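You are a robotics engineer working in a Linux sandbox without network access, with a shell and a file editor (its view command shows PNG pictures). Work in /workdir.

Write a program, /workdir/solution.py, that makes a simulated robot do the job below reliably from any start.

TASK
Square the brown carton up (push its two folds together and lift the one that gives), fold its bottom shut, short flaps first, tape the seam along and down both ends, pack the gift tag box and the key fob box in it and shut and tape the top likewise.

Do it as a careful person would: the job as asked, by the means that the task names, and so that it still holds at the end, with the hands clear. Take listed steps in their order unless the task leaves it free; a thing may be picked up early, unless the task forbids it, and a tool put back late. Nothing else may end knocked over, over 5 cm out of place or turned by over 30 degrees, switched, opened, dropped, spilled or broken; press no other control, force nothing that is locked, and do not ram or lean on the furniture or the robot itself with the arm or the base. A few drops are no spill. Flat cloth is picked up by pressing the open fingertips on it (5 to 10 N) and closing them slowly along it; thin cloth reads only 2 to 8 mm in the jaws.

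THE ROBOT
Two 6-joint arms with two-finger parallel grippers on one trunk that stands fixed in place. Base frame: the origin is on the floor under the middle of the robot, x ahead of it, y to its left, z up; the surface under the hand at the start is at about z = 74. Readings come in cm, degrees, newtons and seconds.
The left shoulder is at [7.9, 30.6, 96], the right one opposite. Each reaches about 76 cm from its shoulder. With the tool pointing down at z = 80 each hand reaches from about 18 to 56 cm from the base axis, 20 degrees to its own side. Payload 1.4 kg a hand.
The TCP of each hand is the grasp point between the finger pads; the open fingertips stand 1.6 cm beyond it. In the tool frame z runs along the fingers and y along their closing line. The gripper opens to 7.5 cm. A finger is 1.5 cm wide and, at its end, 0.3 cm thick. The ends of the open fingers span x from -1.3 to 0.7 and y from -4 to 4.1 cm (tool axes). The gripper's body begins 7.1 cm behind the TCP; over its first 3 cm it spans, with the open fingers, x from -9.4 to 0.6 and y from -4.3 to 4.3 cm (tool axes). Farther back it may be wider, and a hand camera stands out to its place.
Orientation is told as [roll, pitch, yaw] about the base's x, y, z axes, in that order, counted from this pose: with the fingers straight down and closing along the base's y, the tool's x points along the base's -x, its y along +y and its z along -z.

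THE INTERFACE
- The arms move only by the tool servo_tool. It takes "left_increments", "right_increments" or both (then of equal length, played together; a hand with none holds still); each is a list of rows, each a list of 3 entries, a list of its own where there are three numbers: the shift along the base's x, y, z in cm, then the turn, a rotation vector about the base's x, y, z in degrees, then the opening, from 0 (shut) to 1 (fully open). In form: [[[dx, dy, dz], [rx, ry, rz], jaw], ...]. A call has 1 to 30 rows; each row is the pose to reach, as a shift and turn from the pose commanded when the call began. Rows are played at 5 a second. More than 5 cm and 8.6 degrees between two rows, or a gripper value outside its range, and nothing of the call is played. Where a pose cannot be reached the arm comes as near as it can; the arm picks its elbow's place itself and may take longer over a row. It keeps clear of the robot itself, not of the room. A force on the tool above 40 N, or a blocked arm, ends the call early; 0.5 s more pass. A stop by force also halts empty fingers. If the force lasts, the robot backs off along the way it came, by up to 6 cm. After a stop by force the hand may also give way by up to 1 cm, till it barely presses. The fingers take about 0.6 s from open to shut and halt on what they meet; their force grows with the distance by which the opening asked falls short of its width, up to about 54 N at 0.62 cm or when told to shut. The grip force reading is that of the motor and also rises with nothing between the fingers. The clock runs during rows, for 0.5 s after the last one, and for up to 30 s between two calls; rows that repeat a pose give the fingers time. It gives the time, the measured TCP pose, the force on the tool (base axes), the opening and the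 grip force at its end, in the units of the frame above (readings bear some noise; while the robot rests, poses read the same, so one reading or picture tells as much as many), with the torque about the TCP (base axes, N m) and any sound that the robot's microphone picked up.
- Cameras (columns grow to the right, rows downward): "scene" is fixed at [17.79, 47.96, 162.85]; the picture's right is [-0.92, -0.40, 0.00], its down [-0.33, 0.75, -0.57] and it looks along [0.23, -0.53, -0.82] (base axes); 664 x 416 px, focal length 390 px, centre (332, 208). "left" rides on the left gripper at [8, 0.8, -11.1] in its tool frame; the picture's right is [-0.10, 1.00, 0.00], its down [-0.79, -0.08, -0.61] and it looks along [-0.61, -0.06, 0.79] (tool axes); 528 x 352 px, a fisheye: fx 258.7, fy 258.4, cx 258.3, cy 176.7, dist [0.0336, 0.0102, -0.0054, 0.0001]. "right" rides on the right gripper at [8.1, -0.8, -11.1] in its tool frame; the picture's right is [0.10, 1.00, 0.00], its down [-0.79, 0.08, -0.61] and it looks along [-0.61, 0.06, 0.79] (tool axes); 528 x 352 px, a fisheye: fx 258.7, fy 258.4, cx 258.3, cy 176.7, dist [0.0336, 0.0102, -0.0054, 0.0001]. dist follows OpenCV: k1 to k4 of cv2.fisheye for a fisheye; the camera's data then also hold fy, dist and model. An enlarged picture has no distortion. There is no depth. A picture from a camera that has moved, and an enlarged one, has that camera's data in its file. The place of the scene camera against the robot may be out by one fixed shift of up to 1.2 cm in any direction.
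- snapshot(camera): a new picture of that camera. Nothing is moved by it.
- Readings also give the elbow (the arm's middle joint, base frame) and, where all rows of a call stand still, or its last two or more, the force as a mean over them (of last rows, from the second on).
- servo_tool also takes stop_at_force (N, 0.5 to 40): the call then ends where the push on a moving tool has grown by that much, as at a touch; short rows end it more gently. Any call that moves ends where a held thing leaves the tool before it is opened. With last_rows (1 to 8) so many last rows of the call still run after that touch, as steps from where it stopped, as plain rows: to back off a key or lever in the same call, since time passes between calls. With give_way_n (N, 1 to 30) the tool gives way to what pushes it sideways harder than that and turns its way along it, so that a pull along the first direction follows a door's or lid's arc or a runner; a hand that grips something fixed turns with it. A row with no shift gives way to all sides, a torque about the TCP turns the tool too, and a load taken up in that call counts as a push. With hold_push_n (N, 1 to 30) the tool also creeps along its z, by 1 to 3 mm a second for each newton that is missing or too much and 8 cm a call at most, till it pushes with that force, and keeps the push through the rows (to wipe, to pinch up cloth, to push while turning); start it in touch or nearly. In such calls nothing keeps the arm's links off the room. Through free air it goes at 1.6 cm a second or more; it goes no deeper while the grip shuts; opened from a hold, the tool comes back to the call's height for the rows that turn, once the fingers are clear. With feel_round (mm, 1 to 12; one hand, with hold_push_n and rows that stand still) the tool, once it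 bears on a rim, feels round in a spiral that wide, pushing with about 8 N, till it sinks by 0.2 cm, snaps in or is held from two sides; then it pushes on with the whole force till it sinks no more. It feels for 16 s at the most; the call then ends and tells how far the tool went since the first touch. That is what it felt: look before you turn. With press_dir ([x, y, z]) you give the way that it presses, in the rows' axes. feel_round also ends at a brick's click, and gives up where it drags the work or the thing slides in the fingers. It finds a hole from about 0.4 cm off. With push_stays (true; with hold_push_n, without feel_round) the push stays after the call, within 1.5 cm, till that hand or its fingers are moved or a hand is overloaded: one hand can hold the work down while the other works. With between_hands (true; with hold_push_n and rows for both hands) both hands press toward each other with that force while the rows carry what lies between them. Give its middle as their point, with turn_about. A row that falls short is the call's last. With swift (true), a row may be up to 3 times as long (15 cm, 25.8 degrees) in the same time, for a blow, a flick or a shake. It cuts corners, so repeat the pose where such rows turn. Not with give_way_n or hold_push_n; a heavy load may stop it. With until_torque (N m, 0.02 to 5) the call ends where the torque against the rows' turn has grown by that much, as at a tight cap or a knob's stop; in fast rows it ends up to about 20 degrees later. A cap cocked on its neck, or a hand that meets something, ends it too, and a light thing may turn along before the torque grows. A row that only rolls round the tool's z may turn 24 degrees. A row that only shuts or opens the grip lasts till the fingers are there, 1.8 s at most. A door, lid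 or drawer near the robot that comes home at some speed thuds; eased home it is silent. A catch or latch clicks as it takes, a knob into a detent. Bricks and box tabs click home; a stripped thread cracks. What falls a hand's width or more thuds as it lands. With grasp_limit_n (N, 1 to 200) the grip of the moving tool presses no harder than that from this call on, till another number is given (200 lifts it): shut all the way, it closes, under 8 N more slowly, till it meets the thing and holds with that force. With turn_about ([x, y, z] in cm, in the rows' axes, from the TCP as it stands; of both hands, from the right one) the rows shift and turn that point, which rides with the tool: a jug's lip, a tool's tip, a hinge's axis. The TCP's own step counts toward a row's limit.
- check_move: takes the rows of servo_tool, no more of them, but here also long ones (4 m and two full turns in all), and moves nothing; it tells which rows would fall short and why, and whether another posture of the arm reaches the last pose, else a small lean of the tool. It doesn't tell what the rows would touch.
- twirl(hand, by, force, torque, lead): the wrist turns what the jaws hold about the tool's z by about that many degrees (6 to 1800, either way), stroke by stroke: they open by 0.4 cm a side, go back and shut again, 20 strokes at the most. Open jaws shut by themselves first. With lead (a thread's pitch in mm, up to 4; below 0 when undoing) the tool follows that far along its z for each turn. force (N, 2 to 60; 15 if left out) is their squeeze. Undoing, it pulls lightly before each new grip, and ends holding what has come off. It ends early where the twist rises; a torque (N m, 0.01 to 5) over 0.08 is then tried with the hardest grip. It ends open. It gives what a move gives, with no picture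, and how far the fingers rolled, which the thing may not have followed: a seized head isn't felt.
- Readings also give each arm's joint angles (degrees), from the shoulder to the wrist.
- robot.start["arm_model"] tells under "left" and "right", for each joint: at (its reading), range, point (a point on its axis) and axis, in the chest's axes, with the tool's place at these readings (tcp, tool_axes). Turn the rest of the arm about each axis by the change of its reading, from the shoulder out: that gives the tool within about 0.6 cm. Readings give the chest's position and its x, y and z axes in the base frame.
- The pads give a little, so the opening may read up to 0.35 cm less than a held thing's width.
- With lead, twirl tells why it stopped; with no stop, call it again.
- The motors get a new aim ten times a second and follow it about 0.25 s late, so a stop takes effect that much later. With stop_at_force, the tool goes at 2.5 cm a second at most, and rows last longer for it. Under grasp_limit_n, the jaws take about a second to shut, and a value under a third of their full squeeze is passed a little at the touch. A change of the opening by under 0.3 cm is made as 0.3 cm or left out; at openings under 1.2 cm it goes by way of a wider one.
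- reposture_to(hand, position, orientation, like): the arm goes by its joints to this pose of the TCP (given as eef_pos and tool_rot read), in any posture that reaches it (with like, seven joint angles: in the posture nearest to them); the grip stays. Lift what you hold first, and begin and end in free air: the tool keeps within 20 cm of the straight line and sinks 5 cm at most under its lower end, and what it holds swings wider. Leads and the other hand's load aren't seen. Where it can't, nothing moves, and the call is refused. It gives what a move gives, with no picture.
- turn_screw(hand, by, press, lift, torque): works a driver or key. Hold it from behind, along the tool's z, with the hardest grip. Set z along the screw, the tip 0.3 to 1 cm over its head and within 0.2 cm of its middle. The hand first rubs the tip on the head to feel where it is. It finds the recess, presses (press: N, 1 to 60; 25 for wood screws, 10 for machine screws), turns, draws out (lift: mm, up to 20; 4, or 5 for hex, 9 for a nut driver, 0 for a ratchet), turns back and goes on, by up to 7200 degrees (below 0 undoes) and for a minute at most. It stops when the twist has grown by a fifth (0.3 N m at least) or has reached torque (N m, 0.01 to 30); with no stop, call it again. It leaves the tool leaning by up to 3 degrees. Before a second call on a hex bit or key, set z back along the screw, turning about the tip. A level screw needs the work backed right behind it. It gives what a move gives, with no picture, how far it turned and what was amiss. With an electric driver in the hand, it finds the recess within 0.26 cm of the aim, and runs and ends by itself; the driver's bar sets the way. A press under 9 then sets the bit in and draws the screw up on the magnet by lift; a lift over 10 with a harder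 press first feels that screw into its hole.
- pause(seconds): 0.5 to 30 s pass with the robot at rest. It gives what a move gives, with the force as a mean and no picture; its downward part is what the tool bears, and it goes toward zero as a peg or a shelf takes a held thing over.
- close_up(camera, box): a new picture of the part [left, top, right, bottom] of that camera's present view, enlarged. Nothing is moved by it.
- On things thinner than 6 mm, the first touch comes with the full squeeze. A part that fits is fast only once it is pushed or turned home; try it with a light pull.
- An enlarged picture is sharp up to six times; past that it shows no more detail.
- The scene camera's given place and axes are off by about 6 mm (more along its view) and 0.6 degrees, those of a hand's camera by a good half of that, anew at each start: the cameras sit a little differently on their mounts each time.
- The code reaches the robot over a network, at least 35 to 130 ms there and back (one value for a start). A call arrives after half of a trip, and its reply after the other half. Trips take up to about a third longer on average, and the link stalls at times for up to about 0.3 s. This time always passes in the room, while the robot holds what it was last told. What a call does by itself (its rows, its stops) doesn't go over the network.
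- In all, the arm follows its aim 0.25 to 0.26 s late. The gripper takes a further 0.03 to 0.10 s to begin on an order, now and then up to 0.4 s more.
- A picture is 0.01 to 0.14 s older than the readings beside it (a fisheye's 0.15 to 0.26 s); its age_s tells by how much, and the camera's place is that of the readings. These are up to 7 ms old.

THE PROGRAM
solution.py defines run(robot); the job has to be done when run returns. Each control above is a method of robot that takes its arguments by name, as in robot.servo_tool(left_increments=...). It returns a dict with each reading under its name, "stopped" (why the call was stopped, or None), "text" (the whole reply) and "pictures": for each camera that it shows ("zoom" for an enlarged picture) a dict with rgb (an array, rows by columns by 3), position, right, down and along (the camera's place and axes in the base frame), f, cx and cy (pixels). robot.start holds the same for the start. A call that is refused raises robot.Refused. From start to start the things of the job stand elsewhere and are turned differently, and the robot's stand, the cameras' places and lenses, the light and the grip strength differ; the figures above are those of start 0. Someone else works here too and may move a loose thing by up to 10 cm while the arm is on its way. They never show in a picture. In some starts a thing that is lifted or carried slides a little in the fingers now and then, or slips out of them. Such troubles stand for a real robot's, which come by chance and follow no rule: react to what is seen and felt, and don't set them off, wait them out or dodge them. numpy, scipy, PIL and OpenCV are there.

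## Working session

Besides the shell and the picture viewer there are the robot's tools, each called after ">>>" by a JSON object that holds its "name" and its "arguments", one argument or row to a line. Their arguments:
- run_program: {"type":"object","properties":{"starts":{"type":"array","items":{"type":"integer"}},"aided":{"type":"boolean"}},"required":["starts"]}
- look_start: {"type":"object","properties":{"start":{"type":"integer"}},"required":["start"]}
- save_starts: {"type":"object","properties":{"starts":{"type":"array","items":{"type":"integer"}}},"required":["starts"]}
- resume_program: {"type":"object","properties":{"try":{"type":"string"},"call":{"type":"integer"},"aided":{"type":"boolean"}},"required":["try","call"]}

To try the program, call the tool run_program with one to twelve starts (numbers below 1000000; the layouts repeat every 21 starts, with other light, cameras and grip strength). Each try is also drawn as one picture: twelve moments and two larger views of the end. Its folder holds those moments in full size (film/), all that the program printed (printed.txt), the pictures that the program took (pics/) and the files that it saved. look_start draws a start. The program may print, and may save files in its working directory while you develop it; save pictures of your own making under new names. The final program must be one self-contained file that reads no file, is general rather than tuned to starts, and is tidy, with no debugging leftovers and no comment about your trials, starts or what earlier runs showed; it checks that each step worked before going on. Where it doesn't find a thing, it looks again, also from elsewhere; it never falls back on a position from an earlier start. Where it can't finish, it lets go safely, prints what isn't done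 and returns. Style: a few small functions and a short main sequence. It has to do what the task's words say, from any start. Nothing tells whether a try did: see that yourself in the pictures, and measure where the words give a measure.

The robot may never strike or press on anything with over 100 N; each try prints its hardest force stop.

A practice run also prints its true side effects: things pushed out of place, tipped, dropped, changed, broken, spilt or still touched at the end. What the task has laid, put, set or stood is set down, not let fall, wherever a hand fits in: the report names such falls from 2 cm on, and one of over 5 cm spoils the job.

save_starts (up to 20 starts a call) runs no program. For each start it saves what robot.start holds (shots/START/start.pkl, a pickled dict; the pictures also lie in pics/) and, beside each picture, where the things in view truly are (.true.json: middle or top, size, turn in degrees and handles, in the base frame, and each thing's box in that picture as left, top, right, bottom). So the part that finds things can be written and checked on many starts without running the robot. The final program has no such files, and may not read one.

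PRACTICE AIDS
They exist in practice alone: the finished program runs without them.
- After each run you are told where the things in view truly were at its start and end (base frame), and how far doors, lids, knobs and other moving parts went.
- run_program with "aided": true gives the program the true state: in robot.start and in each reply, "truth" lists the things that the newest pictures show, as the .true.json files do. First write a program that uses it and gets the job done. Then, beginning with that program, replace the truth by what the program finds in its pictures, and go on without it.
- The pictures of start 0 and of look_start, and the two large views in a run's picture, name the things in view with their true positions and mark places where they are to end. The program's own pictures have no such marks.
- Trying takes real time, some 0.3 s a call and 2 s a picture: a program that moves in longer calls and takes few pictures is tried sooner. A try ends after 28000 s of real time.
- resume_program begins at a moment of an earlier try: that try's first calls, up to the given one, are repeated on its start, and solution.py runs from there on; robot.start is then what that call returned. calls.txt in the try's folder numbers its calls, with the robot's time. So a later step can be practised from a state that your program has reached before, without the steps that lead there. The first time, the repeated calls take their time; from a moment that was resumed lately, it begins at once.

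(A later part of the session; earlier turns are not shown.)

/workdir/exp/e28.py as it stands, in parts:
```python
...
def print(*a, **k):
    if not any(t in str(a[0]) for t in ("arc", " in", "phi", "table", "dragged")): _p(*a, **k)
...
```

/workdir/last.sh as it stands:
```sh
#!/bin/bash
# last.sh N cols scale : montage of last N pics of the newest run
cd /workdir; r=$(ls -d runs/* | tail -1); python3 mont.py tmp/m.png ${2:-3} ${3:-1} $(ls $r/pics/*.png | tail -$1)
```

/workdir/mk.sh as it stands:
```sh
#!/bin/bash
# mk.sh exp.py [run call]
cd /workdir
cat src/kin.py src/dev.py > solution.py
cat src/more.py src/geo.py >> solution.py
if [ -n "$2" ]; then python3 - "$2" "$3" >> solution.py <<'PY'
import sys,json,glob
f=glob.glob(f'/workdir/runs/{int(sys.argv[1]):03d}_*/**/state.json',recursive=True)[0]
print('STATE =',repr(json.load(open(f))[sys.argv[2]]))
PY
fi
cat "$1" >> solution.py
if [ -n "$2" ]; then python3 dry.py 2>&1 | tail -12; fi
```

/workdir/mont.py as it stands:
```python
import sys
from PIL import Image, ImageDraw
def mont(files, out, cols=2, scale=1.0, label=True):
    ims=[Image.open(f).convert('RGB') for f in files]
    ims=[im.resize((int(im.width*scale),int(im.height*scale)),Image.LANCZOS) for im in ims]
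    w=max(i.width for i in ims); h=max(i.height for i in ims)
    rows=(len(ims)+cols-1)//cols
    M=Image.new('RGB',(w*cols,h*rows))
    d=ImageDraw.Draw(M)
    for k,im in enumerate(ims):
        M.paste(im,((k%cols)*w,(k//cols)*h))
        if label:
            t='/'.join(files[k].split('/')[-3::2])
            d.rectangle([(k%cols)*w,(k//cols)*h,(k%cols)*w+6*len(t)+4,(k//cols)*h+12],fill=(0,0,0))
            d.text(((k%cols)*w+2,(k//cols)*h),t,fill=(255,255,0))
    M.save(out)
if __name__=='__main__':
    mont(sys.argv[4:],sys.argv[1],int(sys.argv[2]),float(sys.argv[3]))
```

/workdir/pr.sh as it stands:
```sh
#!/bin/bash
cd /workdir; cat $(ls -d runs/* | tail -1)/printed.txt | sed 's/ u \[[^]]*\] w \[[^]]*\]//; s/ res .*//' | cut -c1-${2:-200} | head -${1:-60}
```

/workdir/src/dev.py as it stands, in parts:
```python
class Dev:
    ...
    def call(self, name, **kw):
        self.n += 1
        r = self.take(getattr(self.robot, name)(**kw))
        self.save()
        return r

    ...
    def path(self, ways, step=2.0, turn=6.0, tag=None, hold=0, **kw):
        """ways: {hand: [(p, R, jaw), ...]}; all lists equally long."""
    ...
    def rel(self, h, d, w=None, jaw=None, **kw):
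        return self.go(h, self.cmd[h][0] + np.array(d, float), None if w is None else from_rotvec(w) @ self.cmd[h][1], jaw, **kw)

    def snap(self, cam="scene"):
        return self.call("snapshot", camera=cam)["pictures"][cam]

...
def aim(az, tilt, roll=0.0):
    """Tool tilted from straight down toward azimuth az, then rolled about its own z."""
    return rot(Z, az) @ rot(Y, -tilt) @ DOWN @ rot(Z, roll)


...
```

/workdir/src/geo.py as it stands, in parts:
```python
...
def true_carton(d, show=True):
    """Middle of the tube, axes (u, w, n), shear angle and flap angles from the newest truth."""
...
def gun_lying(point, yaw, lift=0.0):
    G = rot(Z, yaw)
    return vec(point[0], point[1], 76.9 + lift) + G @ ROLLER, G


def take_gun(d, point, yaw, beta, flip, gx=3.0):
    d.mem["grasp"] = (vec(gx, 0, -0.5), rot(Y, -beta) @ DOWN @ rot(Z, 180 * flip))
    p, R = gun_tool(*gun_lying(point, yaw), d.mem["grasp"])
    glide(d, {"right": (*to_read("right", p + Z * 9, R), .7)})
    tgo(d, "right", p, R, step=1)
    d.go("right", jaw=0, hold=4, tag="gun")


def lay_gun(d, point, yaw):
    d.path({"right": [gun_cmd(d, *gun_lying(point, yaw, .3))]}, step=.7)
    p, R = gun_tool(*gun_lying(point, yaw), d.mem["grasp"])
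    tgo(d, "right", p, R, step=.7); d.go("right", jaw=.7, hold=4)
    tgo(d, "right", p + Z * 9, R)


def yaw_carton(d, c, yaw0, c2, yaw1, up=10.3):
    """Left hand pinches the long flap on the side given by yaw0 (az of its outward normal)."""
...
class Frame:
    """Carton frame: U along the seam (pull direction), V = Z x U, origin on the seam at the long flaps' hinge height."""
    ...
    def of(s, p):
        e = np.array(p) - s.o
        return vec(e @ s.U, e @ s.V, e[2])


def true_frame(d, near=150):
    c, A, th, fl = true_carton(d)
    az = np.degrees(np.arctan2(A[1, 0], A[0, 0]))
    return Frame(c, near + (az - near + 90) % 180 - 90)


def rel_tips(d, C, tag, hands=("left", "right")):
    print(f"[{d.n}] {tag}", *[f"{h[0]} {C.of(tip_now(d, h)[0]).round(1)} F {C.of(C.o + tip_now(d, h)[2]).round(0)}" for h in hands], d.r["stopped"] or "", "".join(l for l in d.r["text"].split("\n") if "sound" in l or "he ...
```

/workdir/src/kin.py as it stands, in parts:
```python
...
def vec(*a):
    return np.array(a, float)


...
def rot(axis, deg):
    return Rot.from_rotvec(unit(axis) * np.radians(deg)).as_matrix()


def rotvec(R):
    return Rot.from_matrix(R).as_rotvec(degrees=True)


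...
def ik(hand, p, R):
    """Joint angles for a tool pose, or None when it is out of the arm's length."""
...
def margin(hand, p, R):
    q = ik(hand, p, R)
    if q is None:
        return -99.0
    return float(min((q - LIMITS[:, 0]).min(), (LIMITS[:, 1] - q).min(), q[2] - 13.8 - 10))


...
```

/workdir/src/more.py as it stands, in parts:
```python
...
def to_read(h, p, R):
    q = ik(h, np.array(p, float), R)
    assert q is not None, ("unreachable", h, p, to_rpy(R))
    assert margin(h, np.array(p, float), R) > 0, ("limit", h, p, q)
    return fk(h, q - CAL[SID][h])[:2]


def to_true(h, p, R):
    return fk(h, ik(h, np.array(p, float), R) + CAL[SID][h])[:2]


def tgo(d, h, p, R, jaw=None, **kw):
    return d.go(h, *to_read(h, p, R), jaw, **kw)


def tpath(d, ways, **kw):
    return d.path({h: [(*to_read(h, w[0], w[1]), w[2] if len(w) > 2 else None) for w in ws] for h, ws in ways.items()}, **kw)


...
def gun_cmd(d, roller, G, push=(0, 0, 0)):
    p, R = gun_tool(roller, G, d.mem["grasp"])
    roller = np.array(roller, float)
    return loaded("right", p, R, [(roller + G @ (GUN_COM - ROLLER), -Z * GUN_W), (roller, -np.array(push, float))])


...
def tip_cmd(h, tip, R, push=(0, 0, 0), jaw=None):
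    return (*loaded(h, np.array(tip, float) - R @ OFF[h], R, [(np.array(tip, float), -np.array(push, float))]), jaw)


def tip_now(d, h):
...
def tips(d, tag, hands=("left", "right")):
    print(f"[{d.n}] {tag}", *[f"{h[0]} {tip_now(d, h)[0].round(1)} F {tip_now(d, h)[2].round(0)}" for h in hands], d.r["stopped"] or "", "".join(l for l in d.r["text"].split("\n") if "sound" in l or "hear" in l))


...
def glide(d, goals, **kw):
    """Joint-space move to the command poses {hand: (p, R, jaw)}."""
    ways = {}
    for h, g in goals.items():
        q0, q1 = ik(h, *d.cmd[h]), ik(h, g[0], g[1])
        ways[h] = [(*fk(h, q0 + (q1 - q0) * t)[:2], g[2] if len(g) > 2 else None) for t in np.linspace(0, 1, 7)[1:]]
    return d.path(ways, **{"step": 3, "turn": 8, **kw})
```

```bash
cd /workdir && ./pr.sh 22; ./last.sh 2 2 1.4
```

```text
   [122] carton [43.  -2.  86.6] th 87.4 {'RBF': 92.3, 'LBF': 83.7}
[124] held l [ 7.2 -6.1 -0.4] F [2. 0. 3.] r [ 3.9 11.9  5.5] F [0. 2. 1.]  
   [124] carton [43.  -1.9 86.6] th 87.4 {'RBF': 86.0, 'LBF': 102.3}
[125] f 0 l [ 7.2 -6.1 -0.4] F [2. 0. 3.] r [4.1 8.1 5.9] F [0. 4. 2.]  
   [125] carton [43.  -1.9 86.6] th 87.4 {'RBF': 86.0, 'LBF': 102.3}
[126] f 15 l [ 7.2 -6.3 -0.4] F [ 2. -0.  3.] r [3.8 6.3 6.3] F [-0.  5.  2.]  
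   [126] carton [43.5 -1.4 86.8] th 87.4 {'FBF': 5.8, 'RBF': 86.0, 'BTF': 2.3, 'LBF': 103.9}
[127] f 30 l [ 7.2 -7.1 -0.4] F [ 1. -1.  3.] r [4.1 5.4 4.2] F [-0.  4.  1.]  
   [127] carton [44.4 -0.6 87.1] th 87.5 {'FBF': 6.1, 'RBF': 86.0, 'BTF': 2.8, 'LBF': 107.8}
[128] f 45 l [ 7.2 -7.5 -0.5] F [ 2. -2.  3.] r [4.3 5.4 1.6] F [-0.  5.  1.]  
   [128] carton [45.1  0.  87.1] th 87.5 {'FBF': 3.4, 'RBF': 86.0, 'BBF': 2.3, 'BTF': 2.9, 'LBF': 109.3}
[129] f 60 l [ 7.2 -7.9 -0.4] F [ 1. -3.  3.] r [ 4.4  5.2 -0.2] F [-1.  5.  3.]  
   [129] carton [45.1  0.5 86.6] th 87.5 {'RBF': 86.0, 'BTF': 4.5, 'LBF': 105.3}
[130] f 75 l [ 7.3 -8.3 -0.4] F [ 2. -3.  3.] r [ 4.5  4.7 -0.3] F [0. 8. 9.]  
   [130] carton [45.3  0.9 86.6] th 87.5 {'FBF': 2.3, 'FTF': -4.8, 'RBF': 86.0, 'BTF': 4.7, 'LBF': 105.6}
[131] f 90 l [ 7.3 -8.6 -0.5] F [ 2. -4.  3.] r [ 4.5  4.4 -0.4] F [ 1. 10. 14.]  
   [131] carton [45.4  1.3 86.6] th 87.5 {'FBF': 6.1, 'FTF': -7.7, 'RBF': 86.0, 'BBF': 2.3, 'BTF': 5.5, 'LBF': 105.8}
[132] pin l [ 7.3 -8.7 -0.5] F [ 2. -4.  3.] r [ 4.5  4.6 -0.8] F [ 0.  8. 21.]  
   [132] carton [45.4  1.3 86.6] th 87.5 {'FBF': 6.3, 'FTF': -8.0, 'RBF': 86.0, 'BBF': 2.4, 'BTF': 5.7, 'LBF': 105.9}
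   [133] carton [45.4  1.3 86.6] th 87.5 {'FBF': 6.3, 'FTF': -8.0, 'RBF': 86.0, 'BBF': 2.4, 'BTF': 5.7, 'LBF': 105.9}
[134] up l [ 8.  -7.3  4.5] F [ 1. -2. -2.] r [-2.2  6.1 -5.3] F [-0.  1.  3.]  
   [134] carton [50.4  6.2 86.8] th 88.2 {'FBF': 9.6, 'FTF': -8.1, 'RBF': 85.7, 'BBF': 2.7, 'LBF': 83.7}
```

View /workdir/tmp/m.png

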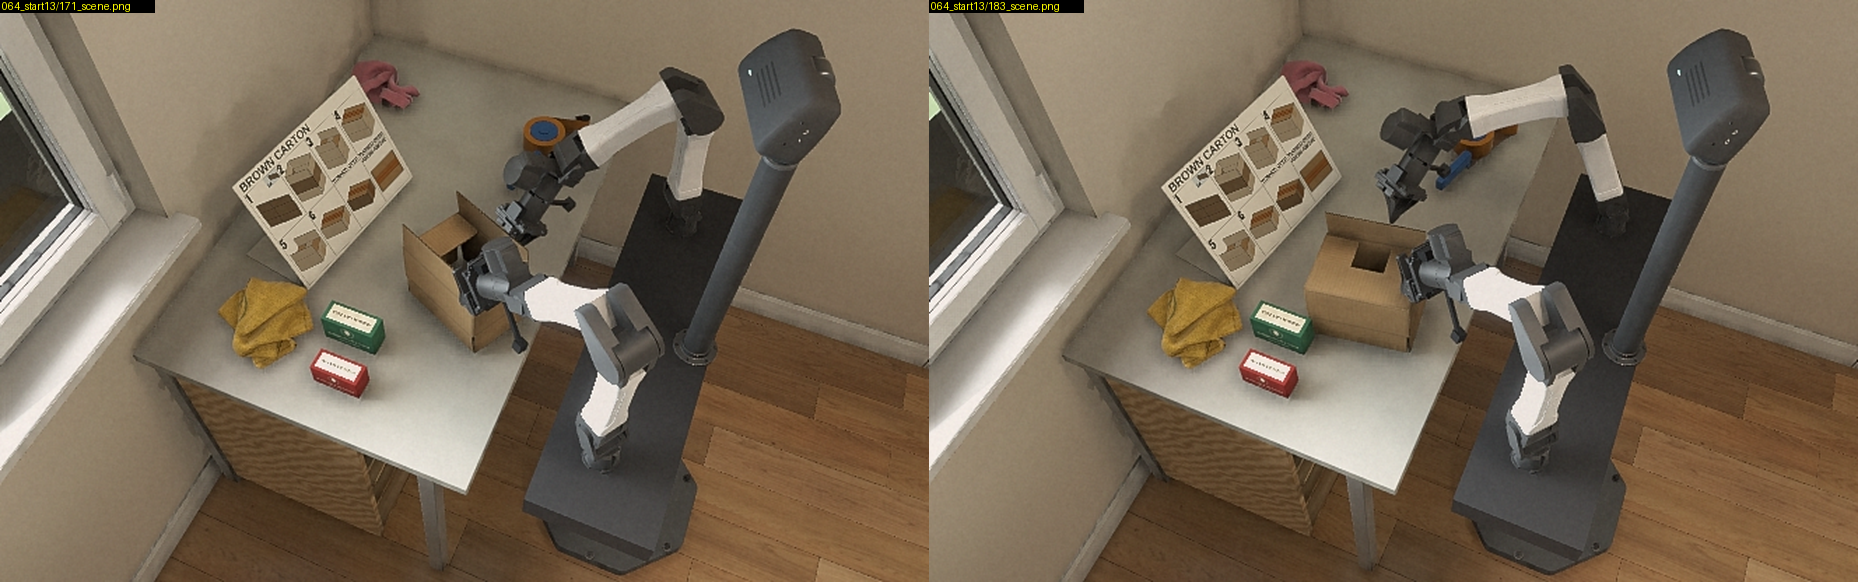

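```bash
cd /workdir
cat >> src/geo.py <<'EOF'


def short_flaps(d, c, deep=(168, 168), wait=15):
    S = {"left": 1, "right": -1}
    def at(f, r, tilt, load=1):
        out = {}
        for (h, s), top in zip(S.items(), deep):
            g = min(f, top); a = np.radians(g)
            F = load * (0.35 * (0.4 * g + 7.8) / r + (g > 85)) * (g > 0)
            out[h] = tip_cmd(h, c + Y*s*(11 - r*np.sin(a) + .35*np.cos(a)) + Z*(4.7 + r*np.cos(a) + .35*np.sin(a)), aim(-90*s, tilt), -F*(Y*s*np.cos(a) + Z*np.sin(a)), 0)
        return out
    def run(*ws):
        ws = [at(*w) for w in ws]
        d.path({h: [w[h] for w in ws] for h in S}, step=1); tips(d, "short"); true_carton(d)
    glide(d, at(-40, 7, 55))
    run((0, 6, 55), (20, 6, 55), (40, 6, 50), (60, 5.5, 45), (90, 5.5, 32))
    run((110, 5.5, 26), (135, 5.5, 20), (150, 6, 15), (168, 6.3, 11))
    d.call("pause", seconds=wait); true_carton(d)
    run((150, 6, 15, .8), (135, 5.5, 20, .6), (110, 5.5, 26, .3), (85, 5.5, 32, 0), (50, 6, 35, 0))


def long_flaps(d, C):
    RL = aim(C.az + 180, 52)
    def left(u, v, z, gap, push=(0,0,0)):
        return tip_cmd("left", C(u, v, z), RL, push, gap / 7.5)
    def load(f, r):
        return 0.52 * (0.4 * f + 7.8) / r * (f > 0)
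    def right(f, r, tilt, u=4, extra=0):
        a = np.radians(f)
        return tip_cmd("right", C(u, 7.5 - r*np.sin(a) + .35*np.cos(a), r*np.cos(a) + .35*np.sin(a)), aim(C.az - 90, tilt), -(load(f, r) + extra)*(C.V*np.cos(a) + Z*np.sin(a)), 0)
    glide(d, {"left": left(11, -6, 8, 4.2), "right": right(-35, 7, 70)})
    d.path({"left": [left(7, -5.8, 3, 4.2), left(7, -5.8, -.3, 4.2, -Z*2)]}, step=1); rel_tips(d, C, "held"); true_carton(d)
    for f, tilt in ((0, 74), (15, 72), (30, 68), (45, 62), (60, 56), (75, 50), (90, 45)):
        d.path({"right": [right(f, 6, tilt)], "left": [left(7, -5.8, -.3, 4.2, -Z*2 + C.V * load(f, 6) * np.cos(np.radians(f)))]}, step=.7); rel_tips(d, C, f"f {f}"); true_carton(d)
    d.path({"right": [right(90, 6, 45, extra=4)]}, step=.7); rel_tips(d, C, "pin"); true_carton(d)
    C = true_frame(d)
    def left2(f, r, gap, extra=0, u=7):
        a = np.radians(f)
        return left(u, -7.5 + r*np.sin(a) - .35*np.cos(a) + gap/2, r*np.cos(a) + .35*np.sin(a), gap, load(f, r)*(C.V*np.cos(a) - Z*np.sin(a)) - Z*extra)
    d.path({"left": [left2(-5, 6, 4.2)], "right": [right(90, 5.5, 45, u=-4, extra=2)]}, step=.7); rel_tips(d, C, "up"); true_carton(d)
    d.path({"right": [right(90, 5.5, 45, u=-4, extra=8)]}, step=.7)
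    for f in (15, 30, 45, 60, 75, 90):
        d.path({"left": [left2(f, 5.6, 4.2)]}, step=.7); rel_tips(d, C, f"f {f}"); true_carton(d)
    d.path({"left": [left2(90, 5.4, 4.2, 12)]}, step=.7); rel_tips(d, C, "both"); true_carton(d)
    d.path({"right": [right(90, 5.5, 45, u=-4, extra=-4), right(40, 9, 45, u=-4, extra=-1.4)]}, step=1); rel_tips(d, C, "free"); true_carton(d)
EOF
cat > exp/e42.py <<'EOF'
SID = 13
def run(robot):
    d = Dev(robot)
    c, A, th, fl = true_carton(d)
    S = {"left": 1, "right": -1}
    d.path({h: [(d.cmd[h][0] + Y*s*6 + Z*5, None, 0)] for h, s in S.items()})
    g = d.truth["blue tape gun"]; h0, y0 = vec(*g["handles"][0]), g["yaw"]; d.mem["gun0"] = (h0, y0)
    take_gun(d, h0, y0, 30, 0)
    h1, y1 = vec(47, -40, 0), -105
    d.path({"right": [gun_cmd(d, *gun_lying(h0 + (h1-h0)*t, y0 + (y1-y0)*t, 1.0)) for t in np.linspace(0,1,7)]}, step=1.5, turn=5)
    lay_gun(d, h1, y1)
    d.rel("right", Z*12)
    short_flaps(d, c)
    d.path({h: [(d.cmd[h][0] + Y*s*8 + Z*5, None, .45)] for h, s in S.items()})
    c, A, th, fl = true_carton(d)
    yaw_carton(d, c, np.degrees(np.arctan2(A[1,2], A[0,2])), vec(43,-2,c[2]), 60)
    d.snap()
    long_flaps(d, true_frame(d))
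    d.snap()
EOF
./mk.sh exp/e42.py 58 73
```

```text
  call 83 right margin 0.8097713393614754 [ 46.38 -42.77  97.58] [-10.97  36.13  58.14  87.19  31.19  93.05]
  call 84 right margin 2.391895316252999 [ 46.08 -41.63  97.37] [-10.59  34.94  60.06  85.61  28.46  86.62]
dry ok, calls to 118
```

```bash
cd /workdir && sed -i 's|    d.rel("right", Z\*12)|    glide(d, {"right": (vec(42, -32, 97), aim(45, 55), 0)})|' exp/e42.py && ./mk.sh exp/e42.py 58 73
```

```text
dry ok, calls to 117
```

>>> {"name": "resume_program", "arguments": {
  "try": "runs/058_start13",
  "call": 73,
  "aided": true
}}

```text
start 13: the program ran to its end; ended at 241 s after 44 calls; force stops 0; side effects: carton back bottom is still touched; picture: runs/065_start13/film.png
truly, at the start (base frame, cm): brown carton middle [45.3, -11.9, 74.2], turned -90.0 degrees; gift tag box middle [62.5, 8.4, 77.7], turned -69.0 degrees; brown carton inside top [40.9, -11.9, 81.8], turned -90.0 degrees; key fob box middle [48.1, 21.5, 77.0], turned -135.0 degrees; brown carton back bottom flap middle [36.4, -26.9, 75.1], turned to 0.0 degrees (shut 90.0, open 0.0); brown carton back wall middle [45.3, -26.9, 75.1], turned to 178.0 degrees (shut 90.0, open 0.0); brown carton back top flap middle [54.2, -27.0, 75.1], turned to 0.0 degrees (shut 90.0, open 0.0); blue tape gun middle [59.5, -46.9, 76.9], turned -22.0 degrees
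truly, at the end (base frame, cm): brown carton middle [53.0, 0.1, 86.6], turned 13.0 degrees; gift tag box middle [64.8, 19.4, 77.7], turned -98.0 degrees; brown carton inside top [51.3, 7.6, 91.1], turned 13.0 degrees; key fob box middle [62.5, 29.4, 77.0], turned -91.0 degrees; brown carton left bottom flap middle [43.7, 6.0, 90.4], turned to 102.6 degrees (shut 90.0, open 0.0); brown carton front bottom flap middle [53.0, 0.2, 95.5], turned to 1.5 degrees (shut 90.0, open 0.0); brown carton left wall middle [40.1, 5.0, 86.6], turned to 92.0 degrees (shut 90.0, open 0.0); brown carton back bottom flap middle [49.9, 11.2, 91.6], turned to 90.7 degrees (shut 90.0, open 0.0); brown carton left top flap middle [40.2, 5.0, 78.1], turned to 1.2 degrees (shut 90.0, open 0.0); brown carton back wall middle [49.1, 14.9, 86.6], turned to 88.0 degrees (shut 90.0, open 0.0); brown carton right bottom flap middle [58.3, 9.0, 90.5], turned to 102.4 degrees (shut 90.0, open 0.0); brown carton back top flap middle [49.2, 14.3, 77.7], turned to 8.5 degrees (shut 90.0, open 0.0); brown carton front top flap middle [53.0, 0.1, 77.8], turned to 0.5 degrees (shut 90.0, open 0.0); brown carton right wall middle [61.9, 10.0, 86.6], turned to 92.0 degrees (shut 90.0, open 0.0); leaflet middle [86.3, -10.6, 87.3], turned -100.0 degrees
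truly, parts that move: brown carton back bottom flap turns from 90 (shut) to 0 (open) degrees: 0 at the start, -1.5 to 90.7 on the way, 90.7 at the end; brown carton back wall turns from 90 (shut) to 0 (open) degrees: 178 at the start, 87.5 to 178 on the way, 88 at the end; brown carton back top flap turns from 90 (shut) to 0 (open) degrees: 0 at the start, -1.2 to 8.8 on the way, 8.5 at the end; brown carton right bottom flap turns from 90 (shut) to 0 (open) degrees: 60.1 at the start, 60.1 to 168.5 on the way, 102.4 at the end; brown carton left bottom flap turns from 90 (shut) to 0 (open) degrees: 58.3 at the start, 58.3 to 168.5 on the way, 102.6 at the end; brown carton right wall turns from 90 (shut) to 0 (open) degrees: 87.2 at the start, 87.2 to 92.5 on the way, 92 at the end; brown carton left wall turns from 90 (shut) to 0 (open) degrees: 87.2 at the start, 87.2 to 92.5 on the way, 92 at the end; brown carton front bottom flap turns from 90 (shut) to 0 (open) degrees: -1.5 at the start, -1.5 to 12.5 on the way, 1.5 at the end
 w [-0. -0. -1.] th 87.6 {'FBF': 6.4, 'RBF': 102.8, 'BTF': 8.7, 'LBF': 116.4} res 0.08 11
[106] pin l [ 7.5 -8.6 -0.9] F [-1. -5.  1.] r [ 3.8  4.2 -0.4] F [-0.  9. 14.]  
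   [106] carton [46.   1.8 86.6] u [ 0.94 -0.34  0.  ] w [-0. -0. -1.] th 87.6 {'FBF': 6.8, 'RBF': 102.8, 'BTF': 8.8, 'LBF': 116.4} res 0.08 11
   [106] carton [46.   1.8 86.6] u [ 0.94 -0.34  0.  ] w [-0. -0. -1.] th 87.6 {'FBF': 6.8, 'RBF': 102.8, 'BTF': 8.8, 'LBF': 116.4} res 0.08 11
[107] up l [ 7.9 -7.1  4.4] F [-0. -1. -2.] r [-3.4  4.  -2. ] F [-0.  2.  4.]  
   [107] carton [51.8  6.7 86.6] u [0.98 0.17 0.  ] w [ 0. -0. -1.] th 92.5 {'FBF': 7.0, 'RBF': 102.5, 'BBF': 2.3, 'LBF': 102.6} res 0.07 11
[109] f 15 l [ 7.9 -6.   4.4] F [ 2. -4.  1.] r [-2.4  6.3 -5.2] F [-0.  1.  4.]  
   [109] carton [51.4  6.7 86.7] u [ 0.98  0.19 -0.  ] w [-0. -0. -1.] th 91.9 {'FBF': 9.4, 'RBF': 102.5, 'BBF': 8.8, 'LBF': 102.6} res 0.06 11
[110] f 30 l [ 7.8 -5.1  4.3] F [ 3. -6.  3.] r [-2.5  6.5 -5.2] F [-1.  1.  4.]  
   [110] carton [51.3  6.4 86.7] u [0.98 0.22 0.  ] w [ 0. -0. -1.] th 92.2 {'FBF': 11.5, 'RBF': 102.5, 'BBF': 11.8, 'LBF': 102.6} res 0.08 11
[111] f 45 l [ 7.5 -4.4  4.1] F [ 5. -7.  5.] r [-2.5  6.6 -5.3] F [-1.  2.  4.]  
   [111] carton [51.4  6.2 86.6] u [0.98 0.22 0.  ] w [ 0.  0. -1.] th 92.2 {'FBF': 12.4, 'RBF': 102.5, 'BBF': 17.3, 'LBF': 102.6} res 0.08 11
[112] f 60 l [ 7.  -3.6  3.7] F [ 5. -7.  7.] r [-2.5  6.6 -5.3] F [-1.  2.  4.]  
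   [112] carton [51.4  6.2 86.6] u [0.98 0.22 0.  ] w [ 0.  0. -1.] th 92.3 {'FBF': 12.4, 'RBF': 102.5, 'BBF': 29.6, 'LBF': 102.6} res 0.06 11
[113] f 75 l [ 6.5 -2.7  2.9] F [ 4. -6.  9.] r [-2.5  6.6 -5.3] F [-1.  2.  4.]  
   [113] carton [51.4  6.2 86.6] u [0.98 0.22 0.  ] w [ 0.  0. -1.] th 92.3 {'FBF': 12.5, 'RBF': 102.5, 'BBF': 48.7, 'LBF': 102.6} res 0.07 11
[114] f 90 l [ 6.  -1.5  1.6] F [ 1. -3.  7.] r [-2.5  6.6 -5.3] F [-1.  2.  4.]  
   [114] carton [51.3  6.5 86.6] u [0.98 0.22 0.  ] w [ 0. -0. -1.] th 92.3 {'FBF': 9.2, 'RBF': 102.5, 'BBF': 76.9, 'LBF': 102.6} res 0.06 11
[115] both l [ 7.5 -0.7  0. ] F [ 2. -2. 18.] r [-2.4  6.5 -5.3] F [-1.  2.  4.]  
   [115] carton [51.2  6.9 86.6] u [0.98 0.22 0.  ] w [ 0. -0. -1.] th 92.2 {'FBF': 5.9, 'RBF': 102.5, 'BBF': 90.6, 'BTF': 4.4, 'LBF': 102.6} res 0.06 11
[116] free l [ 7.4 -0.7 -0. ] F [ 1. -2. 18.] r [-4.1  2.2  6.7] F [-0. -0. -1.]  
   [116] carton [51.   7.5 86.6] u [0.98 0.22 0.  ] w [ 0. -0. -1.] th 92.0 {'RBF': 102.4, 'BBF': 90.7, 'BTF': 8.5, 'LBF': 102.6} res 0.06 11
```

```bash
cd /workdir && ./pr.sh 32
```

```text
   [73] carton [43.8 -0.2 86.6] th 87.2 {'RBF': 60.1, 'LBF': 58.3}
[77] gun r p [ 53.02 -45.9   76.86] rpy [ -1.7 -31.  -20.5] err [-0.04 -0.01  0.3 ] [-0.2 -0.5 -0.1] F [-1.5, -0.5, 0.5] T [0.03, -0.09, 0.01] gap 2.18 51.2 
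[85] short l [43.4  5.5 91.3] F [-0. -0.  3.] r [43.4 -6.1 91.4] F [-0. -0.  3.]  
   [85] carton [43.8 -0.2 86.6] th 87.5 {'RBF': 97.0, 'LBF': 93.0}
[86] short l [43.4  9.1 85.7] F [-1. -5.  3.] r [43.6 -9.5 85.8] F [-1.  5.  4.]  
   [86] carton [43.9 -0.3 86.6] th 87.7 {'RBF': 168.2, 'BTF': 2.1, 'LBF': 168.3}
   [87] carton [43.9 -0.3 86.6] th 87.7 {'RBF': 168.5, 'BTF': 2.1, 'LBF': 168.5}
[88] short l [43.6  6.3 95.2] F [ 1. -1. -2.] r [43.6 -6.8 95.2] F [-0.  0. -1.]  
   [88] carton [43.8 -0.3 86.6] th 87.7 {'RBF': 102.8, 'LBF': 102.9}
   [89] carton [43.8 -0.3 86.6] th 87.7 {'RBF': 102.8, 'LBF': 102.9}
   [96] carton [42.8 -1.8 86.6] th 87.4 {'RBF': 102.8, 'LBF': 102.8}
[98] held l [ 7.3 -5.8 -0.5] F [1. 0. 3.] r [ 4.1 11.8  5.7] F [-0.  1.  0.]  
   [98] carton [42.8 -1.9 86.6] th 87.4 {'RBF': 102.8, 'LBF': 105.7}
[99] f 0 l [ 7.3 -5.8 -0.6] F [1. 0. 2.] r [4.1 7.8 5.9] F [-0. -1. -1.]  
   [99] carton [42.8 -1.9 86.7] th 87.4 {'RBF': 102.8, 'LBF': 107.4}
[100] f 15 l [ 7.3 -6.  -0.7] F [-0. -1.  1.] r [3.8 6.4 5.8] F [-0.  3.  1.]  
   [100] carton [43.6 -1.3 86.8] th 87.4 {'FBF': 5.8, 'RBF': 102.8, 'LBF': 111.0}
[101] f 30 l [ 7.3 -6.7 -0.7] F [ 0. -3.  2.] r [3.7 5.6 4.3] F [-0.  4.  1.]  
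   [101] carton [44.4 -0.6 87. ] th 87.4 {'FBF': 6.9, 'RBF': 102.8, 'LBF': 115.3}
[102] f 45 l [ 7.4 -7.2 -0.8] F [ 0. -4.  2.] r [3.6 5.3 2.4] F [-1.  6.  2.]  
   [102] carton [45.1  0.1 87.1] th 87.4 {'FBF': 5.6, 'RBF': 102.8, 'BBF': 2.6, 'BTF': 2.7, 'LBF': 118.7}
[103] f 60 l [ 7.4 -7.4 -0.8] F [ 0. -4.  2.] r [3.6 5.3 0.3] F [-1.  6.  2.]  
   [103] carton [45.4  0.5 86.9] th 87.4 {'RBF': 102.8, 'BBF': 2.7, 'BTF': 5.3, 'LBF': 117.5}
[104] f 75 l [ 7.4 -8.  -0.8] F [-0. -5.  1.] r [ 3.7  4.7 -0.2] F [-1.  7.  5.]  
   [104] carton [45.8  1.2 86.6] th 87.4 {'FBF': 3.5, 'RBF': 102.8, 'BTF': 6.3, 'LBF': 115.5}
[105] f 90 l [ 7.5 -8.6 -0.9] F [-1. -5.  1.] r [ 3.7  4.1 -0.3] F [ 0.  9. 10.]  
   [105] carton [46.   1.8 86.6] th 87.6 {'FBF': 6.4, 'RBF': 102.8, 'BTF': 8.7, 'LBF': 116.4}
[106] pin l [ 7.5 -8.6 -0.9] F [-1. -5.  1.] r [ 3.8  4.2 -0.4] F [-0.  9. 14.]  
   [106] carton [46.   1.8 86.6] th 87.6 {'FBF': 6.8, 'RBF': 102.8, 'BTF': 8.8, 'LBF': 116.4}
   [106] carton [46.   1.8 86.6] th 87.6 {'FBF': 6.8, 'RBF': 102.8, 'BTF': 8.8, 'LBF': 116.4}
[107] up l [ 7.9 -7.1  4.4] F [-0. -1. -2.] r [-3.4  4.  -2. ] F [-0.  2.  4.]  
   [107] carton [51.8  6.7 86.6] th 92.5 {'FBF': 7.0, 'RBF': 102.5, 'BBF': 2.3, 'LBF': 102.6}
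```

```bash
cd /workdir
cat >> src/geo.py <<'EOF'


class Track:
    """Moves fingertips under load: the feed-forward is the model force plus part of its last error."""
    def __init__(s, d):
        s.d, s.extra = d, {"left": np.zeros(3), "right": np.zeros(3)}
    def __call__(s, goals, gain=0.7, cap=4, **kw):
        d = s.d
        d.path({h: [tip_cmd(h, g[0], g[1], g[2] + s.extra[h], g[3])] for h, g in goals.items()}, **{"step": .7, **kw})
        for h, g in goals.items():
            e = -tip_now(d, h)[2] - g[2] - s.extra[h]
            if len(g) > 4: e = e - g[4] * (e @ g[4]); s.extra[h] -= g[4] * (s.extra[h] @ g[4])
            x = s.extra[h] + gain * e
            s.extra[h] = x * min(1, cap / (np.linalg.norm(x) + 1e-9))


def long_flaps(d, C):
    go = Track(d)
    RL = aim(C.az + 180, 52)
    def left(u, v, z, gap, push=(0,0,0)):
        return C(u, v, z), RL, np.array(push, float), gap / 7.5
    def load(f, r):
        return max(0, min(2.7 * f, 33 + .14 * f)) / r
    def right(f, r, tilt, u=4, extra=0):
        a = np.radians(f)
        return C(u, 7.5 - r*np.sin(a) + .35*np.cos(a), r*np.cos(a) + .35*np.sin(a)), aim(C.az - 90, tilt), -(load(f, r) + extra)*(C.V*np.cos(a) + Z*np.sin(a)), 0
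    glide(d, {"left": tip_cmd("left", *left(11, -6, 8, 4.2)), "right": tip_cmd("right", *right(-35, 7, 70))})
    d.path({"left": [tip_cmd("left", *left(7, -5.8, 3, 4.2)), tip_cmd("left", *left(7, -5.8, -.3, 4.2))], "right": [tip_cmd("right", *right(f, 6.4, 74)) for f in (-20, -2)]}, step=1); rel_tips(d, C, "held"); true_carton(d)
    for f, tilt in ((7, 74), (15, 72), (22, 70), (32, 68), (45, 62), (60, 56), (75, 50), (88, 45)):
        r = np.interp(f, [15, 60], [6.4, 5.8])
        go({"right": right(f, r, tilt), "left": left(7, -5.8, -.3, 4.2, -Z*1 + C.V * load(f, r) * np.cos(np.radians(f)))}); rel_tips(d, C, f"f {f}"); true_carton(d)
    go({"right": (*right(90, 5.8, 45, extra=3), Z)}); rel_tips(d, C, "pin"); true_carton(d)
    C = true_frame(d)
    def left2(f, r, gap, extra=0, u=7):
        a = np.radians(f)
        return left(u, -7.5 + r*np.sin(a) - .35*np.cos(a) + gap/2, r*np.cos(a) + .35*np.sin(a), gap, load(f, r)*(C.V*np.cos(a) - Z*np.sin(a)) - Z*extra)
    go = Track(d)
    d.path({"left": [tip_cmd("left", *left2(-3, 6.4, 4.2))], "right": [tip_cmd("right", *right(90, 5.8, 45, u=-3, extra=1))]}, step=.7); rel_tips(d, C, "up"); true_carton(d)
    for f in (0, 7, 15, 22, 32, 45, 60, 75, 88):
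        r = np.interp(f, [15, 60], [6.4, 5.6])
        p, R, F, jaw = right(90, 5.8, 45, u=-3, extra=8)
        go({"left": left2(f, r, 4.2), "right": (p, R, F - C.V * .6 * load(f, r) * np.cos(np.radians(f)), jaw, Z)}, cap=3); rel_tips(d, C, f"f {f}"); true_carton(d)
    d.path({"left": [tip_cmd("left", *left2(90, 5.4, 4.2, 12))]}, step=.7); rel_tips(d, C, "both"); true_carton(d)
    d.path({"right": [tip_cmd("right", *right(90, 5.8, 45, u=-3, extra=-7.8)), tip_cmd("right", *right(40, 9, 45, u=-3, extra=-4.3))]}, step=1); rel_tips(d, C, "free"); true_carton(d)
EOF
cat > exp/e43.py <<'EOF'
SID = 13
def run(robot):
    d = Dev(robot)
    d.snap()
    long_flaps(d, true_frame(d))
    d.snap()
EOF
./mk.sh exp/e43.py 65 96
```

```text
dry ok, calls to 121
```

>>> {"name": "resume_program", "arguments": {
  "try": "runs/065_start13",
  "call": 96,
  "aided": true
}}

```text
start 13: the program ran to its end; ended at 246 s after 25 calls; force stops 0; side effects: carton left is still touched; carton left bottom is still touched; carton back bottom is still touched; picture: runs/066_start13/film.png
truly, at the start (base frame, cm): brown carton middle [45.3, -11.9, 74.2], turned -90.0 degrees; gift tag box middle [62.5, 8.4, 77.7], turned -69.0 degrees; brown carton inside top [40.9, -11.9, 81.8], turned -90.0 degrees; key fob box middle [48.1, 21.5, 77.0], turned -135.0 degrees; brown carton back bottom flap middle [36.4, -26.9, 75.1], turned to 0.0 degrees (shut 90.0, open 0.0); brown carton back wall middle [45.3, -26.9, 75.1], turned to 178.0 degrees (shut 90.0, open 0.0); brown carton back top flap middle [54.2, -27.0, 75.1], turned to 0.0 degrees (shut 90.0, open 0.0); blue tape gun middle [59.5, -46.9, 76.9], turned -22.0 degrees
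truly, at the end (base frame, cm): brown carton middle [47.9, 2.9, 86.6], turned 7.0 degrees; gift tag box middle [64.8, 18.8, 77.7], turned -94.0 degrees; brown carton inside top [47.0, 10.5, 91.1], turned 7.0 degrees; key fob box middle [62.5, 29.4, 77.0], turned -91.0 degrees; brown carton left bottom flap middle [38.1, 9.5, 88.1], turned to 143.8 degrees (shut 90.0, open 0.0); brown carton left wall middle [35.9, 9.2, 86.5], turned to 90.4 degrees (shut 90.0, open 0.0); brown carton front bottom flap middle [47.8, 3.2, 95.5], turned to 4.0 degrees (shut 90.0, open 0.0); brown carton left top flap middle [35.9, 9.2, 78.0], turned to -1.3 degrees (shut 90.0, open 0.0); brown carton back bottom flap middle [46.4, 14.4, 91.5], turned to 91.9 degrees (shut 90.0, open 0.0); brown carton back wall middle [46.1, 18.1, 86.6], turned to 89.6 degrees (shut 90.0, open 0.0); brown carton front top flap middle [48.1, 2.2, 77.8], turned to -10.9 degrees (shut 90.0, open 0.0); brown carton right bottom flap middle [54.5, 11.4, 90.0], turned to 110.9 degrees (shut 90.0, open 0.0); brown carton back top flap middle [46.2, 17.3, 77.8], turned to 12.0 degrees (shut 90.0, open 0.0); brown carton right wall middle [58.1, 11.8, 86.7], turned to 90.4 degrees (shut 90.0, open 0.0); leaflet middle [86.3, -10.6, 87.3], turned -100.0 degrees
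truly, parts that move: brown carton back bottom flap turns from 90 (shut) to 0 (open) degrees: 0 at the start, -1.5 to 91.9 on the way, 91.9 at the end; brown carton back wall turns from 90 (shut) to 0 (open) degrees: 178 at the start, 88.4 to 178 on the way, 89.6 at the end; brown carton back top flap turns from 90 (shut) to 0 (open) degrees: 0 at the start, 0 to 12 on the way, 12 at the end; brown carton right bottom flap turns from 90 (shut) to 0 (open) degrees: 60.1 at the start, 60.1 to 168.5 on the way, 110.9 at the end; brown carton left bottom flap turns from 90 (shut) to 0 (open) degrees: 58.3 at the start, 58.3 to 168.5 on the way, 143.8 at the end; brown carton right wall turns from 90 (shut) to 0 (open) degrees: 87.2 at the start, 87.2 to 91.6 on the way, 90.4 at the end; brown carton left wall turns from 90 (shut) to 0 (open) degrees: 87.2 at the start, 87.2 to 91.6 on the way, 90.4 at the end; brown carton front bottom flap turns from 90 (shut) to 0 (open) degrees: -1.5 at the start, -1.5 to 13.5 on the way, 4 at the end
8.2 -7.3] F [-1.  1.  3.]  
   [110] carton [50.5  6.4 86.6] u [ 0.99  0.13 -0.  ] w [-0.  0. -1.] th 87.4 {'FBF': 6.4, 'RBF': 102.4, 'BBF': 4.7, 'LBF': 102.6} res 0.07 11
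[111] f 7 l [ 8.  -5.8  5.2] F [ 1. -5. -2.] r [-0.1  8.1 -7.3] F [-1.  3.  4.]  
   [111] carton [50.2  6.4 86.8] u [0.99 0.15 0.  ] w [-0.    0.02 -1.  ] th 88.5 {'FBF': 10.8, 'RBF': 102.4, 'BBF': 11.7, 'LBF': 102.6} res 0.06 11
[112] f 15 l [ 8.2 -3.8  5.4] F [ 4. -7.  1.] r [-0.6  8.  -7.3] F [-2.  4.  4.]  
   [112] carton [49.7  6.6 87. ] u [ 0.98  0.22 -0.  ] w [-0.01  0.05 -1.  ] th 91.5 {'FBF': 13.4, 'RBF': 102.4, 'BBF': 23.1, 'LBF': 102.6} res 0.06 11
[113] f 22 l [ 8.2 -3.5  5. ] F [ 6. -7.  2.] r [-0.6  7.9 -7.4] F [-2.  4.  3.]  
   [113] carton [49.6  6.6 86.9] u [0.97 0.23 0.  ] w [-0.01  0.04 -1.  ] th 91.6 {'FBF': 13.4, 'RBF': 102.4, 'BBF': 27.9, 'LBF': 102.6} res 0.07 11
[114] f 32 l [ 8.3 -2.9  4.2] F [ 6. -7.  4.] r [-0.5  7.7 -7.4] F [-2.  3.  3.]  
   [114] carton [49.1  6.9 86.6] u [ 0.95  0.31 -0.  ] w [-0.  0. -1.] th 89.7 {'FBF': 13.3, 'RBF': 102.4, 'BBF': 34.5, 'LBF': 102.6} res 0.08 11
[115] f 45 l [ 8.  -2.3  3.5] F [ 6. -7.  6.] r [-0.3  7.8 -7.4] F [-3.  3.  3.]  
   [115] carton [49.1  7.1 86.6] u [ 0.95  0.32 -0.  ] w [-0.  0. -1.] th 88.6 {'FBF': 13.2, 'RBF': 102.4, 'BBF': 46.7, 'LBF': 102.6} res 0.04 11
[116] f 60 l [ 7.6 -1.7  2.2] F [ 3. -6.  7.] r [-0.   7.7 -7.4] F [-3.  3.  3.]  
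   [116] carton [48.9  7.4 86.7] u [0.94 0.34 0.  ] w [ 0.  0. -1.] th 87.6 {'FBF': 13.5, 'RBF': 102.4, 'BBF': 67.4, 'LBF': 102.6} res 0.1 11
[117] f 75 l [7.7 0.9 0.7] F [ 0. -2.  5.] r [ 1.4  7.4 -7.4] F [-1.  1.  2.]  
   [117] carton [48.3  8.3 86.6] u [ 0.96  0.28 -0.  ] w [ 0. -0. -1.] th 87.4 {'FBF': 6.8, 'RBF': 102.4, 'BBF': 90.5, 'BTF': 7.1, 'LBF': 102.6} res 0.05 11
[118] f 88 l [ 7.6  0.6 -0.2] F [1. 0. 5.] r [ 2.   8.3 -8.1] F [-0. -0. -0.]  
   [118] carton [47.4  9.5 86.6] u [0.98 0.18 0.  ] w [ 0. -0. -1.] th 87.4 {'FBF': 4.1, 'RBF': 102.4, 'BBF': 80.3, 'LBF': 102.7} res 0.05 11
[119] both l [ 9.8 -0.3 -3. ] F [-0.  1. 17.] r [ 2.   8.3 -8.2] F [-0. -1. -0.]  
   [119] carton [47.  10.5 86.6] u [0.99 0.11 0.01] w [ 0.01  0.   -1.  ] th 90.4 {'FBF': 4.0, 'RBF': 110.7, 'BBF': 91.8, 'BTF': 11.9, 'LBF': 143.8} res 0.07 11
[120] free l [ 9.8 -0.3 -3. ] F [-0.  1. 17.] r [-3.1  2.1  6.9] F [ 0.  0. -0.]  
   [120] carton [47.  10.5 86.6] u [0.99 0.12 0.01] w [ 0.01 -0.   -1.  ] th 90.4 {'FBF': 4.0, 'RBF': 110.9, 'BBF': 91.9, 'BTF': 12.0, 'LBF': 143.8} res 0.05 11
```

```bash
cd /workdir && ./pr.sh 28
```

```text
   [97] carton [42.8 -1.8 86.6] th 87.4 {'RBF': 102.8, 'LBF': 102.8}
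[99] held l [ 6.9 -5.8  0. ] F [ 2. -0.  2.] r [4.1 8.2 6.2] F [0. 1. 0.]  
   [99] carton [42.8 -1.9 86.6] th 87.4 {'RBF': 102.8, 'LBF': 102.8}
[100] f 7 l [ 7.  -5.4 -0.2] F [ 1. -2.  2.] r [4.  7.1 6.4] F [-0.  3.  0.]  
   [100] carton [42.8 -1.9 86.7] th 87.4 {'FBF': 6.1, 'RBF': 102.8, 'LBF': 102.8}
[101] f 15 l [ 6.9 -5.3 -0.2] F [ 1. -4.  2.] r [4.  6.3 6.2] F [0. 7. 2.]  
   [101] carton [43.3 -1.8 86.7] th 87.4 {'FBF': 12.0, 'RBF': 102.8, 'LBF': 102.8}
[102] f 22 l [ 6.9 -5.8 -0.2] F [ 1. -4.  2.] r [3.9 5.9 5.2] F [0. 8. 3.]  
   [102] carton [43.5 -1.4 86.9] th 87.4 {'FBF': 11.9, 'RBF': 102.8, 'LBF': 102.8}
[103] f 32 l [ 6.9 -6.4 -0.2] F [ 1. -5.  2.] r [3.8 5.6 3.7] F [-0.  9.  4.]  
   [103] carton [44.2 -0.8 87. ] th 87.4 {'FBF': 11.7, 'RBF': 102.7, 'BBF': 2.1, 'BTF': 2.2, 'LBF': 104.9}
[104] f 45 l [ 7.  -7.  -0.3] F [ 1. -6.  2.] r [4.  5.7 1. ] F [-1.  7.  1.]  
   [104] carton [44.9 -0.1 87. ] th 87.4 {'FBF': 2.7, 'RBF': 102.7, 'BBF': 3.2, 'BTF': 4.1, 'LBF': 107.7}
[105] f 60 l [ 7.1 -7.4 -0.3] F [ 1. -7.  2.] r [4.  5.2 0.2] F [-1.  9.  2.]  
   [105] carton [45.3  0.4 86.8] th 87.4 {'RBF': 102.7, 'BBF': 2.8, 'BTF': 6.8, 'LBF': 106.5}
[106] f 75 l [ 7.1 -7.7 -0.3] F [ 0. -8.  2.] r [ 4.3  5.  -0.2] F [-1. 13.  8.]  
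   [106] carton [45.4  0.8 86.6] th 87.4 {'FBF': 3.7, 'RBF': 102.7, 'BTF': 6.8, 'LBF': 104.8}
[107] f 88 l [ 7.1 -8.1 -0.3] F [ 1. -8.  2.] r [ 4.3  4.6 -0.3] F [ 0. 13. 15.]  
   [107] carton [45.6  1.3 86.6] th 87.5 {'FBF': 6.9, 'RBF': 102.7, 'BBF': 2.5, 'BTF': 8.2, 'LBF': 105.4}
[108] pin l [ 7.1 -8.1 -0.4] F [ 1. -8.  2.] r [ 4.4  4.7 -0.4] F [ 1. 13. 20.]  
   [108] carton [45.6  1.3 86.6] th 87.5 {'FBF': 6.9, 'RBF': 102.7, 'BBF': 2.5, 'BTF': 8.2, 'LBF': 105.4}
   [108] carton [45.6  1.3 86.6] th 87.5 {'FBF': 6.9, 'RBF': 102.7, 'BBF': 2.5, 'BTF': 8.2, 'LBF': 105.4}
[109] up l [ 8.  -7.2  4.7] F [-1. -2. -3.] r [-1.6  4.7 -3.3] F [0. 1. 4.]  
   [109] carton [50.6  6.  86.6] th 89.4 {'FBF': 13.5, 'RBF': 102.4, 'BBF': 3.4, 'LBF': 102.6}
[110] f 0 l [ 8.  -7.1  4.9] F [ 0. -2. -2.] r [-0.2  8.2 -7.3] F [-1.  1.  3.]  
   [110] carton [50.5  6.4 86.6] th 87.4 {'FBF': 6.4, 'RBF': 102.4, 'BBF': 4.7, 'LBF': 102.6}
[111] f 7 l [ 8.  -5.8  5.2] F [ 1. -5. -2.] r [-0.1  8.1 -7.3] F [-1.  3.  4.]  
   [111] carton [50.2  6.4 86.8] th 88.5 {'FBF': 10.8, 'RBF': 102.4, 'BBF': 11.7, 'LBF': 102.6}
```

```bash
cd /workdir && cat >> src/geo.py <<'EOF'


def flap_grip(C, side, f, tilt=78, back=0, r=5.3, deep=2.6, lift=0):
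    """Left hand pinching the long flap on that side (-1: A, +1: B) at its +U end."""
    Q = rot(C.U, side * f)
    R = Q @ aim(C.az + 180, tilt)
    tip = C(0, side * 7.5, lift) + Q @ (C.U * (10.7 - deep) + C.V * side * .17 + Z * r)
    return tip - R @ vec(0, 0, 1.6 + back), R


def roll_flap(d, C, side, fs, jaw=0):
    ways = []
    for f in fs:
        p, R = flap_grip(C, side, f)
        q = ik("left", p, R); assert margin("left", p, R) > 2, (f, q)
        ways.append((*to_read("left", p, R), jaw))
    d.path({"left": ways}, step=1, turn=6)
    p, R = to_true("left", d.p["left"], d.R["left"]); p0, R0 = flap_grip(C, side, fs[-1])
    print(f"[{d.n}] roll {fs[-1]} err", C.of(C.o + p - p0).round(1), C.of(C.o + rotvec(R @ R0.T)).round(1), "gap", d.r["left_finger_gap"], d.r["left_grip_force"]); true_carton(d)
EOF
cat > exp/e44.py <<'EOF'
SID = 13
def run(robot):
    d = Dev(robot)
    C = true_frame(d, 90)
    glide(d, {"left": (*to_read("left", *flap_grip(C, -1, 0, back=6)), .45)})
    tgo(d, "left", *flap_grip(C, -1, 0), step=1)
    d.go("left", jaw=0, hold=4)
    for fs in ([0], [15, 30], [45, 60], [70, 80], [88]): roll_flap(d, C, -1, fs)
    d.snap()
    roll_flap(d, C, -1, [70, 55, 45])
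    c0, c1 = C.o - Z*5.05, vec(44, -2, C.o[2] - 5.05)
    Cs = [Frame(c0 + (c1 - c0) * t, C.az + (148 - C.az) * t) for t in np.linspace(0, 1, 7)[1:]]
    tpath(d, {"left": [flap_grip(F, -1, 45, lift=.3) for F in Cs] + [flap_grip(Cs[-1], -1, 45)]}, step=1.2, turn=5)
    C = Cs[-1]; true_carton(d)
    d.go("left", jaw=.45, hold=4); tgo(d, "left", *flap_grip(C, -1, 45, back=6)); true_carton(d)
    tpath(d, {"left": [flap_grip(C, 1, 0, back=6), flap_grip(C, 1, 0)]}, step=1.5)
    d.go("left", jaw=0, hold=4)
    for fs in ([0], [15, 30], [45, 60], [70, 80], [88]): roll_flap(d, C, 1, fs)
    roll_flap(d, C, 1, [70, 55, 45])
    d.go("left", jaw=.45, hold=4); tgo(d, "left", *flap_grip(C, 1, 45, back=6))
    d.snap(); true_carton(d)
EOF
./mk.sh exp/e44.py 65 89
```

```text
Traceback (most recent call last):
  File "/workdir/dry.py", line 30, in <module>
    m = Mock(); G['run'](m)
                ~~~~~~~~^^^
  File "/workdir/solution.py", line 742, in run
    for fs in ([0], [15, 30], [45, 60], [70, 80], [88]): roll_flap(d, C, -1, fs)
                                                         ~~~~~~~~~^^^^^^^^^^^^^^
  File "/workdir/solution.py", line 729, in roll_flap
    q = ik("left", p, R); assert margin("left", p, R) > 2, (f, q)
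                                 ^^^^^^^^^^^^^^^^^^^^^^^^
AssertionError: (88, array([ -9.79,  37.67, 141.69, -88.31,  66.84,  89.02]))
```

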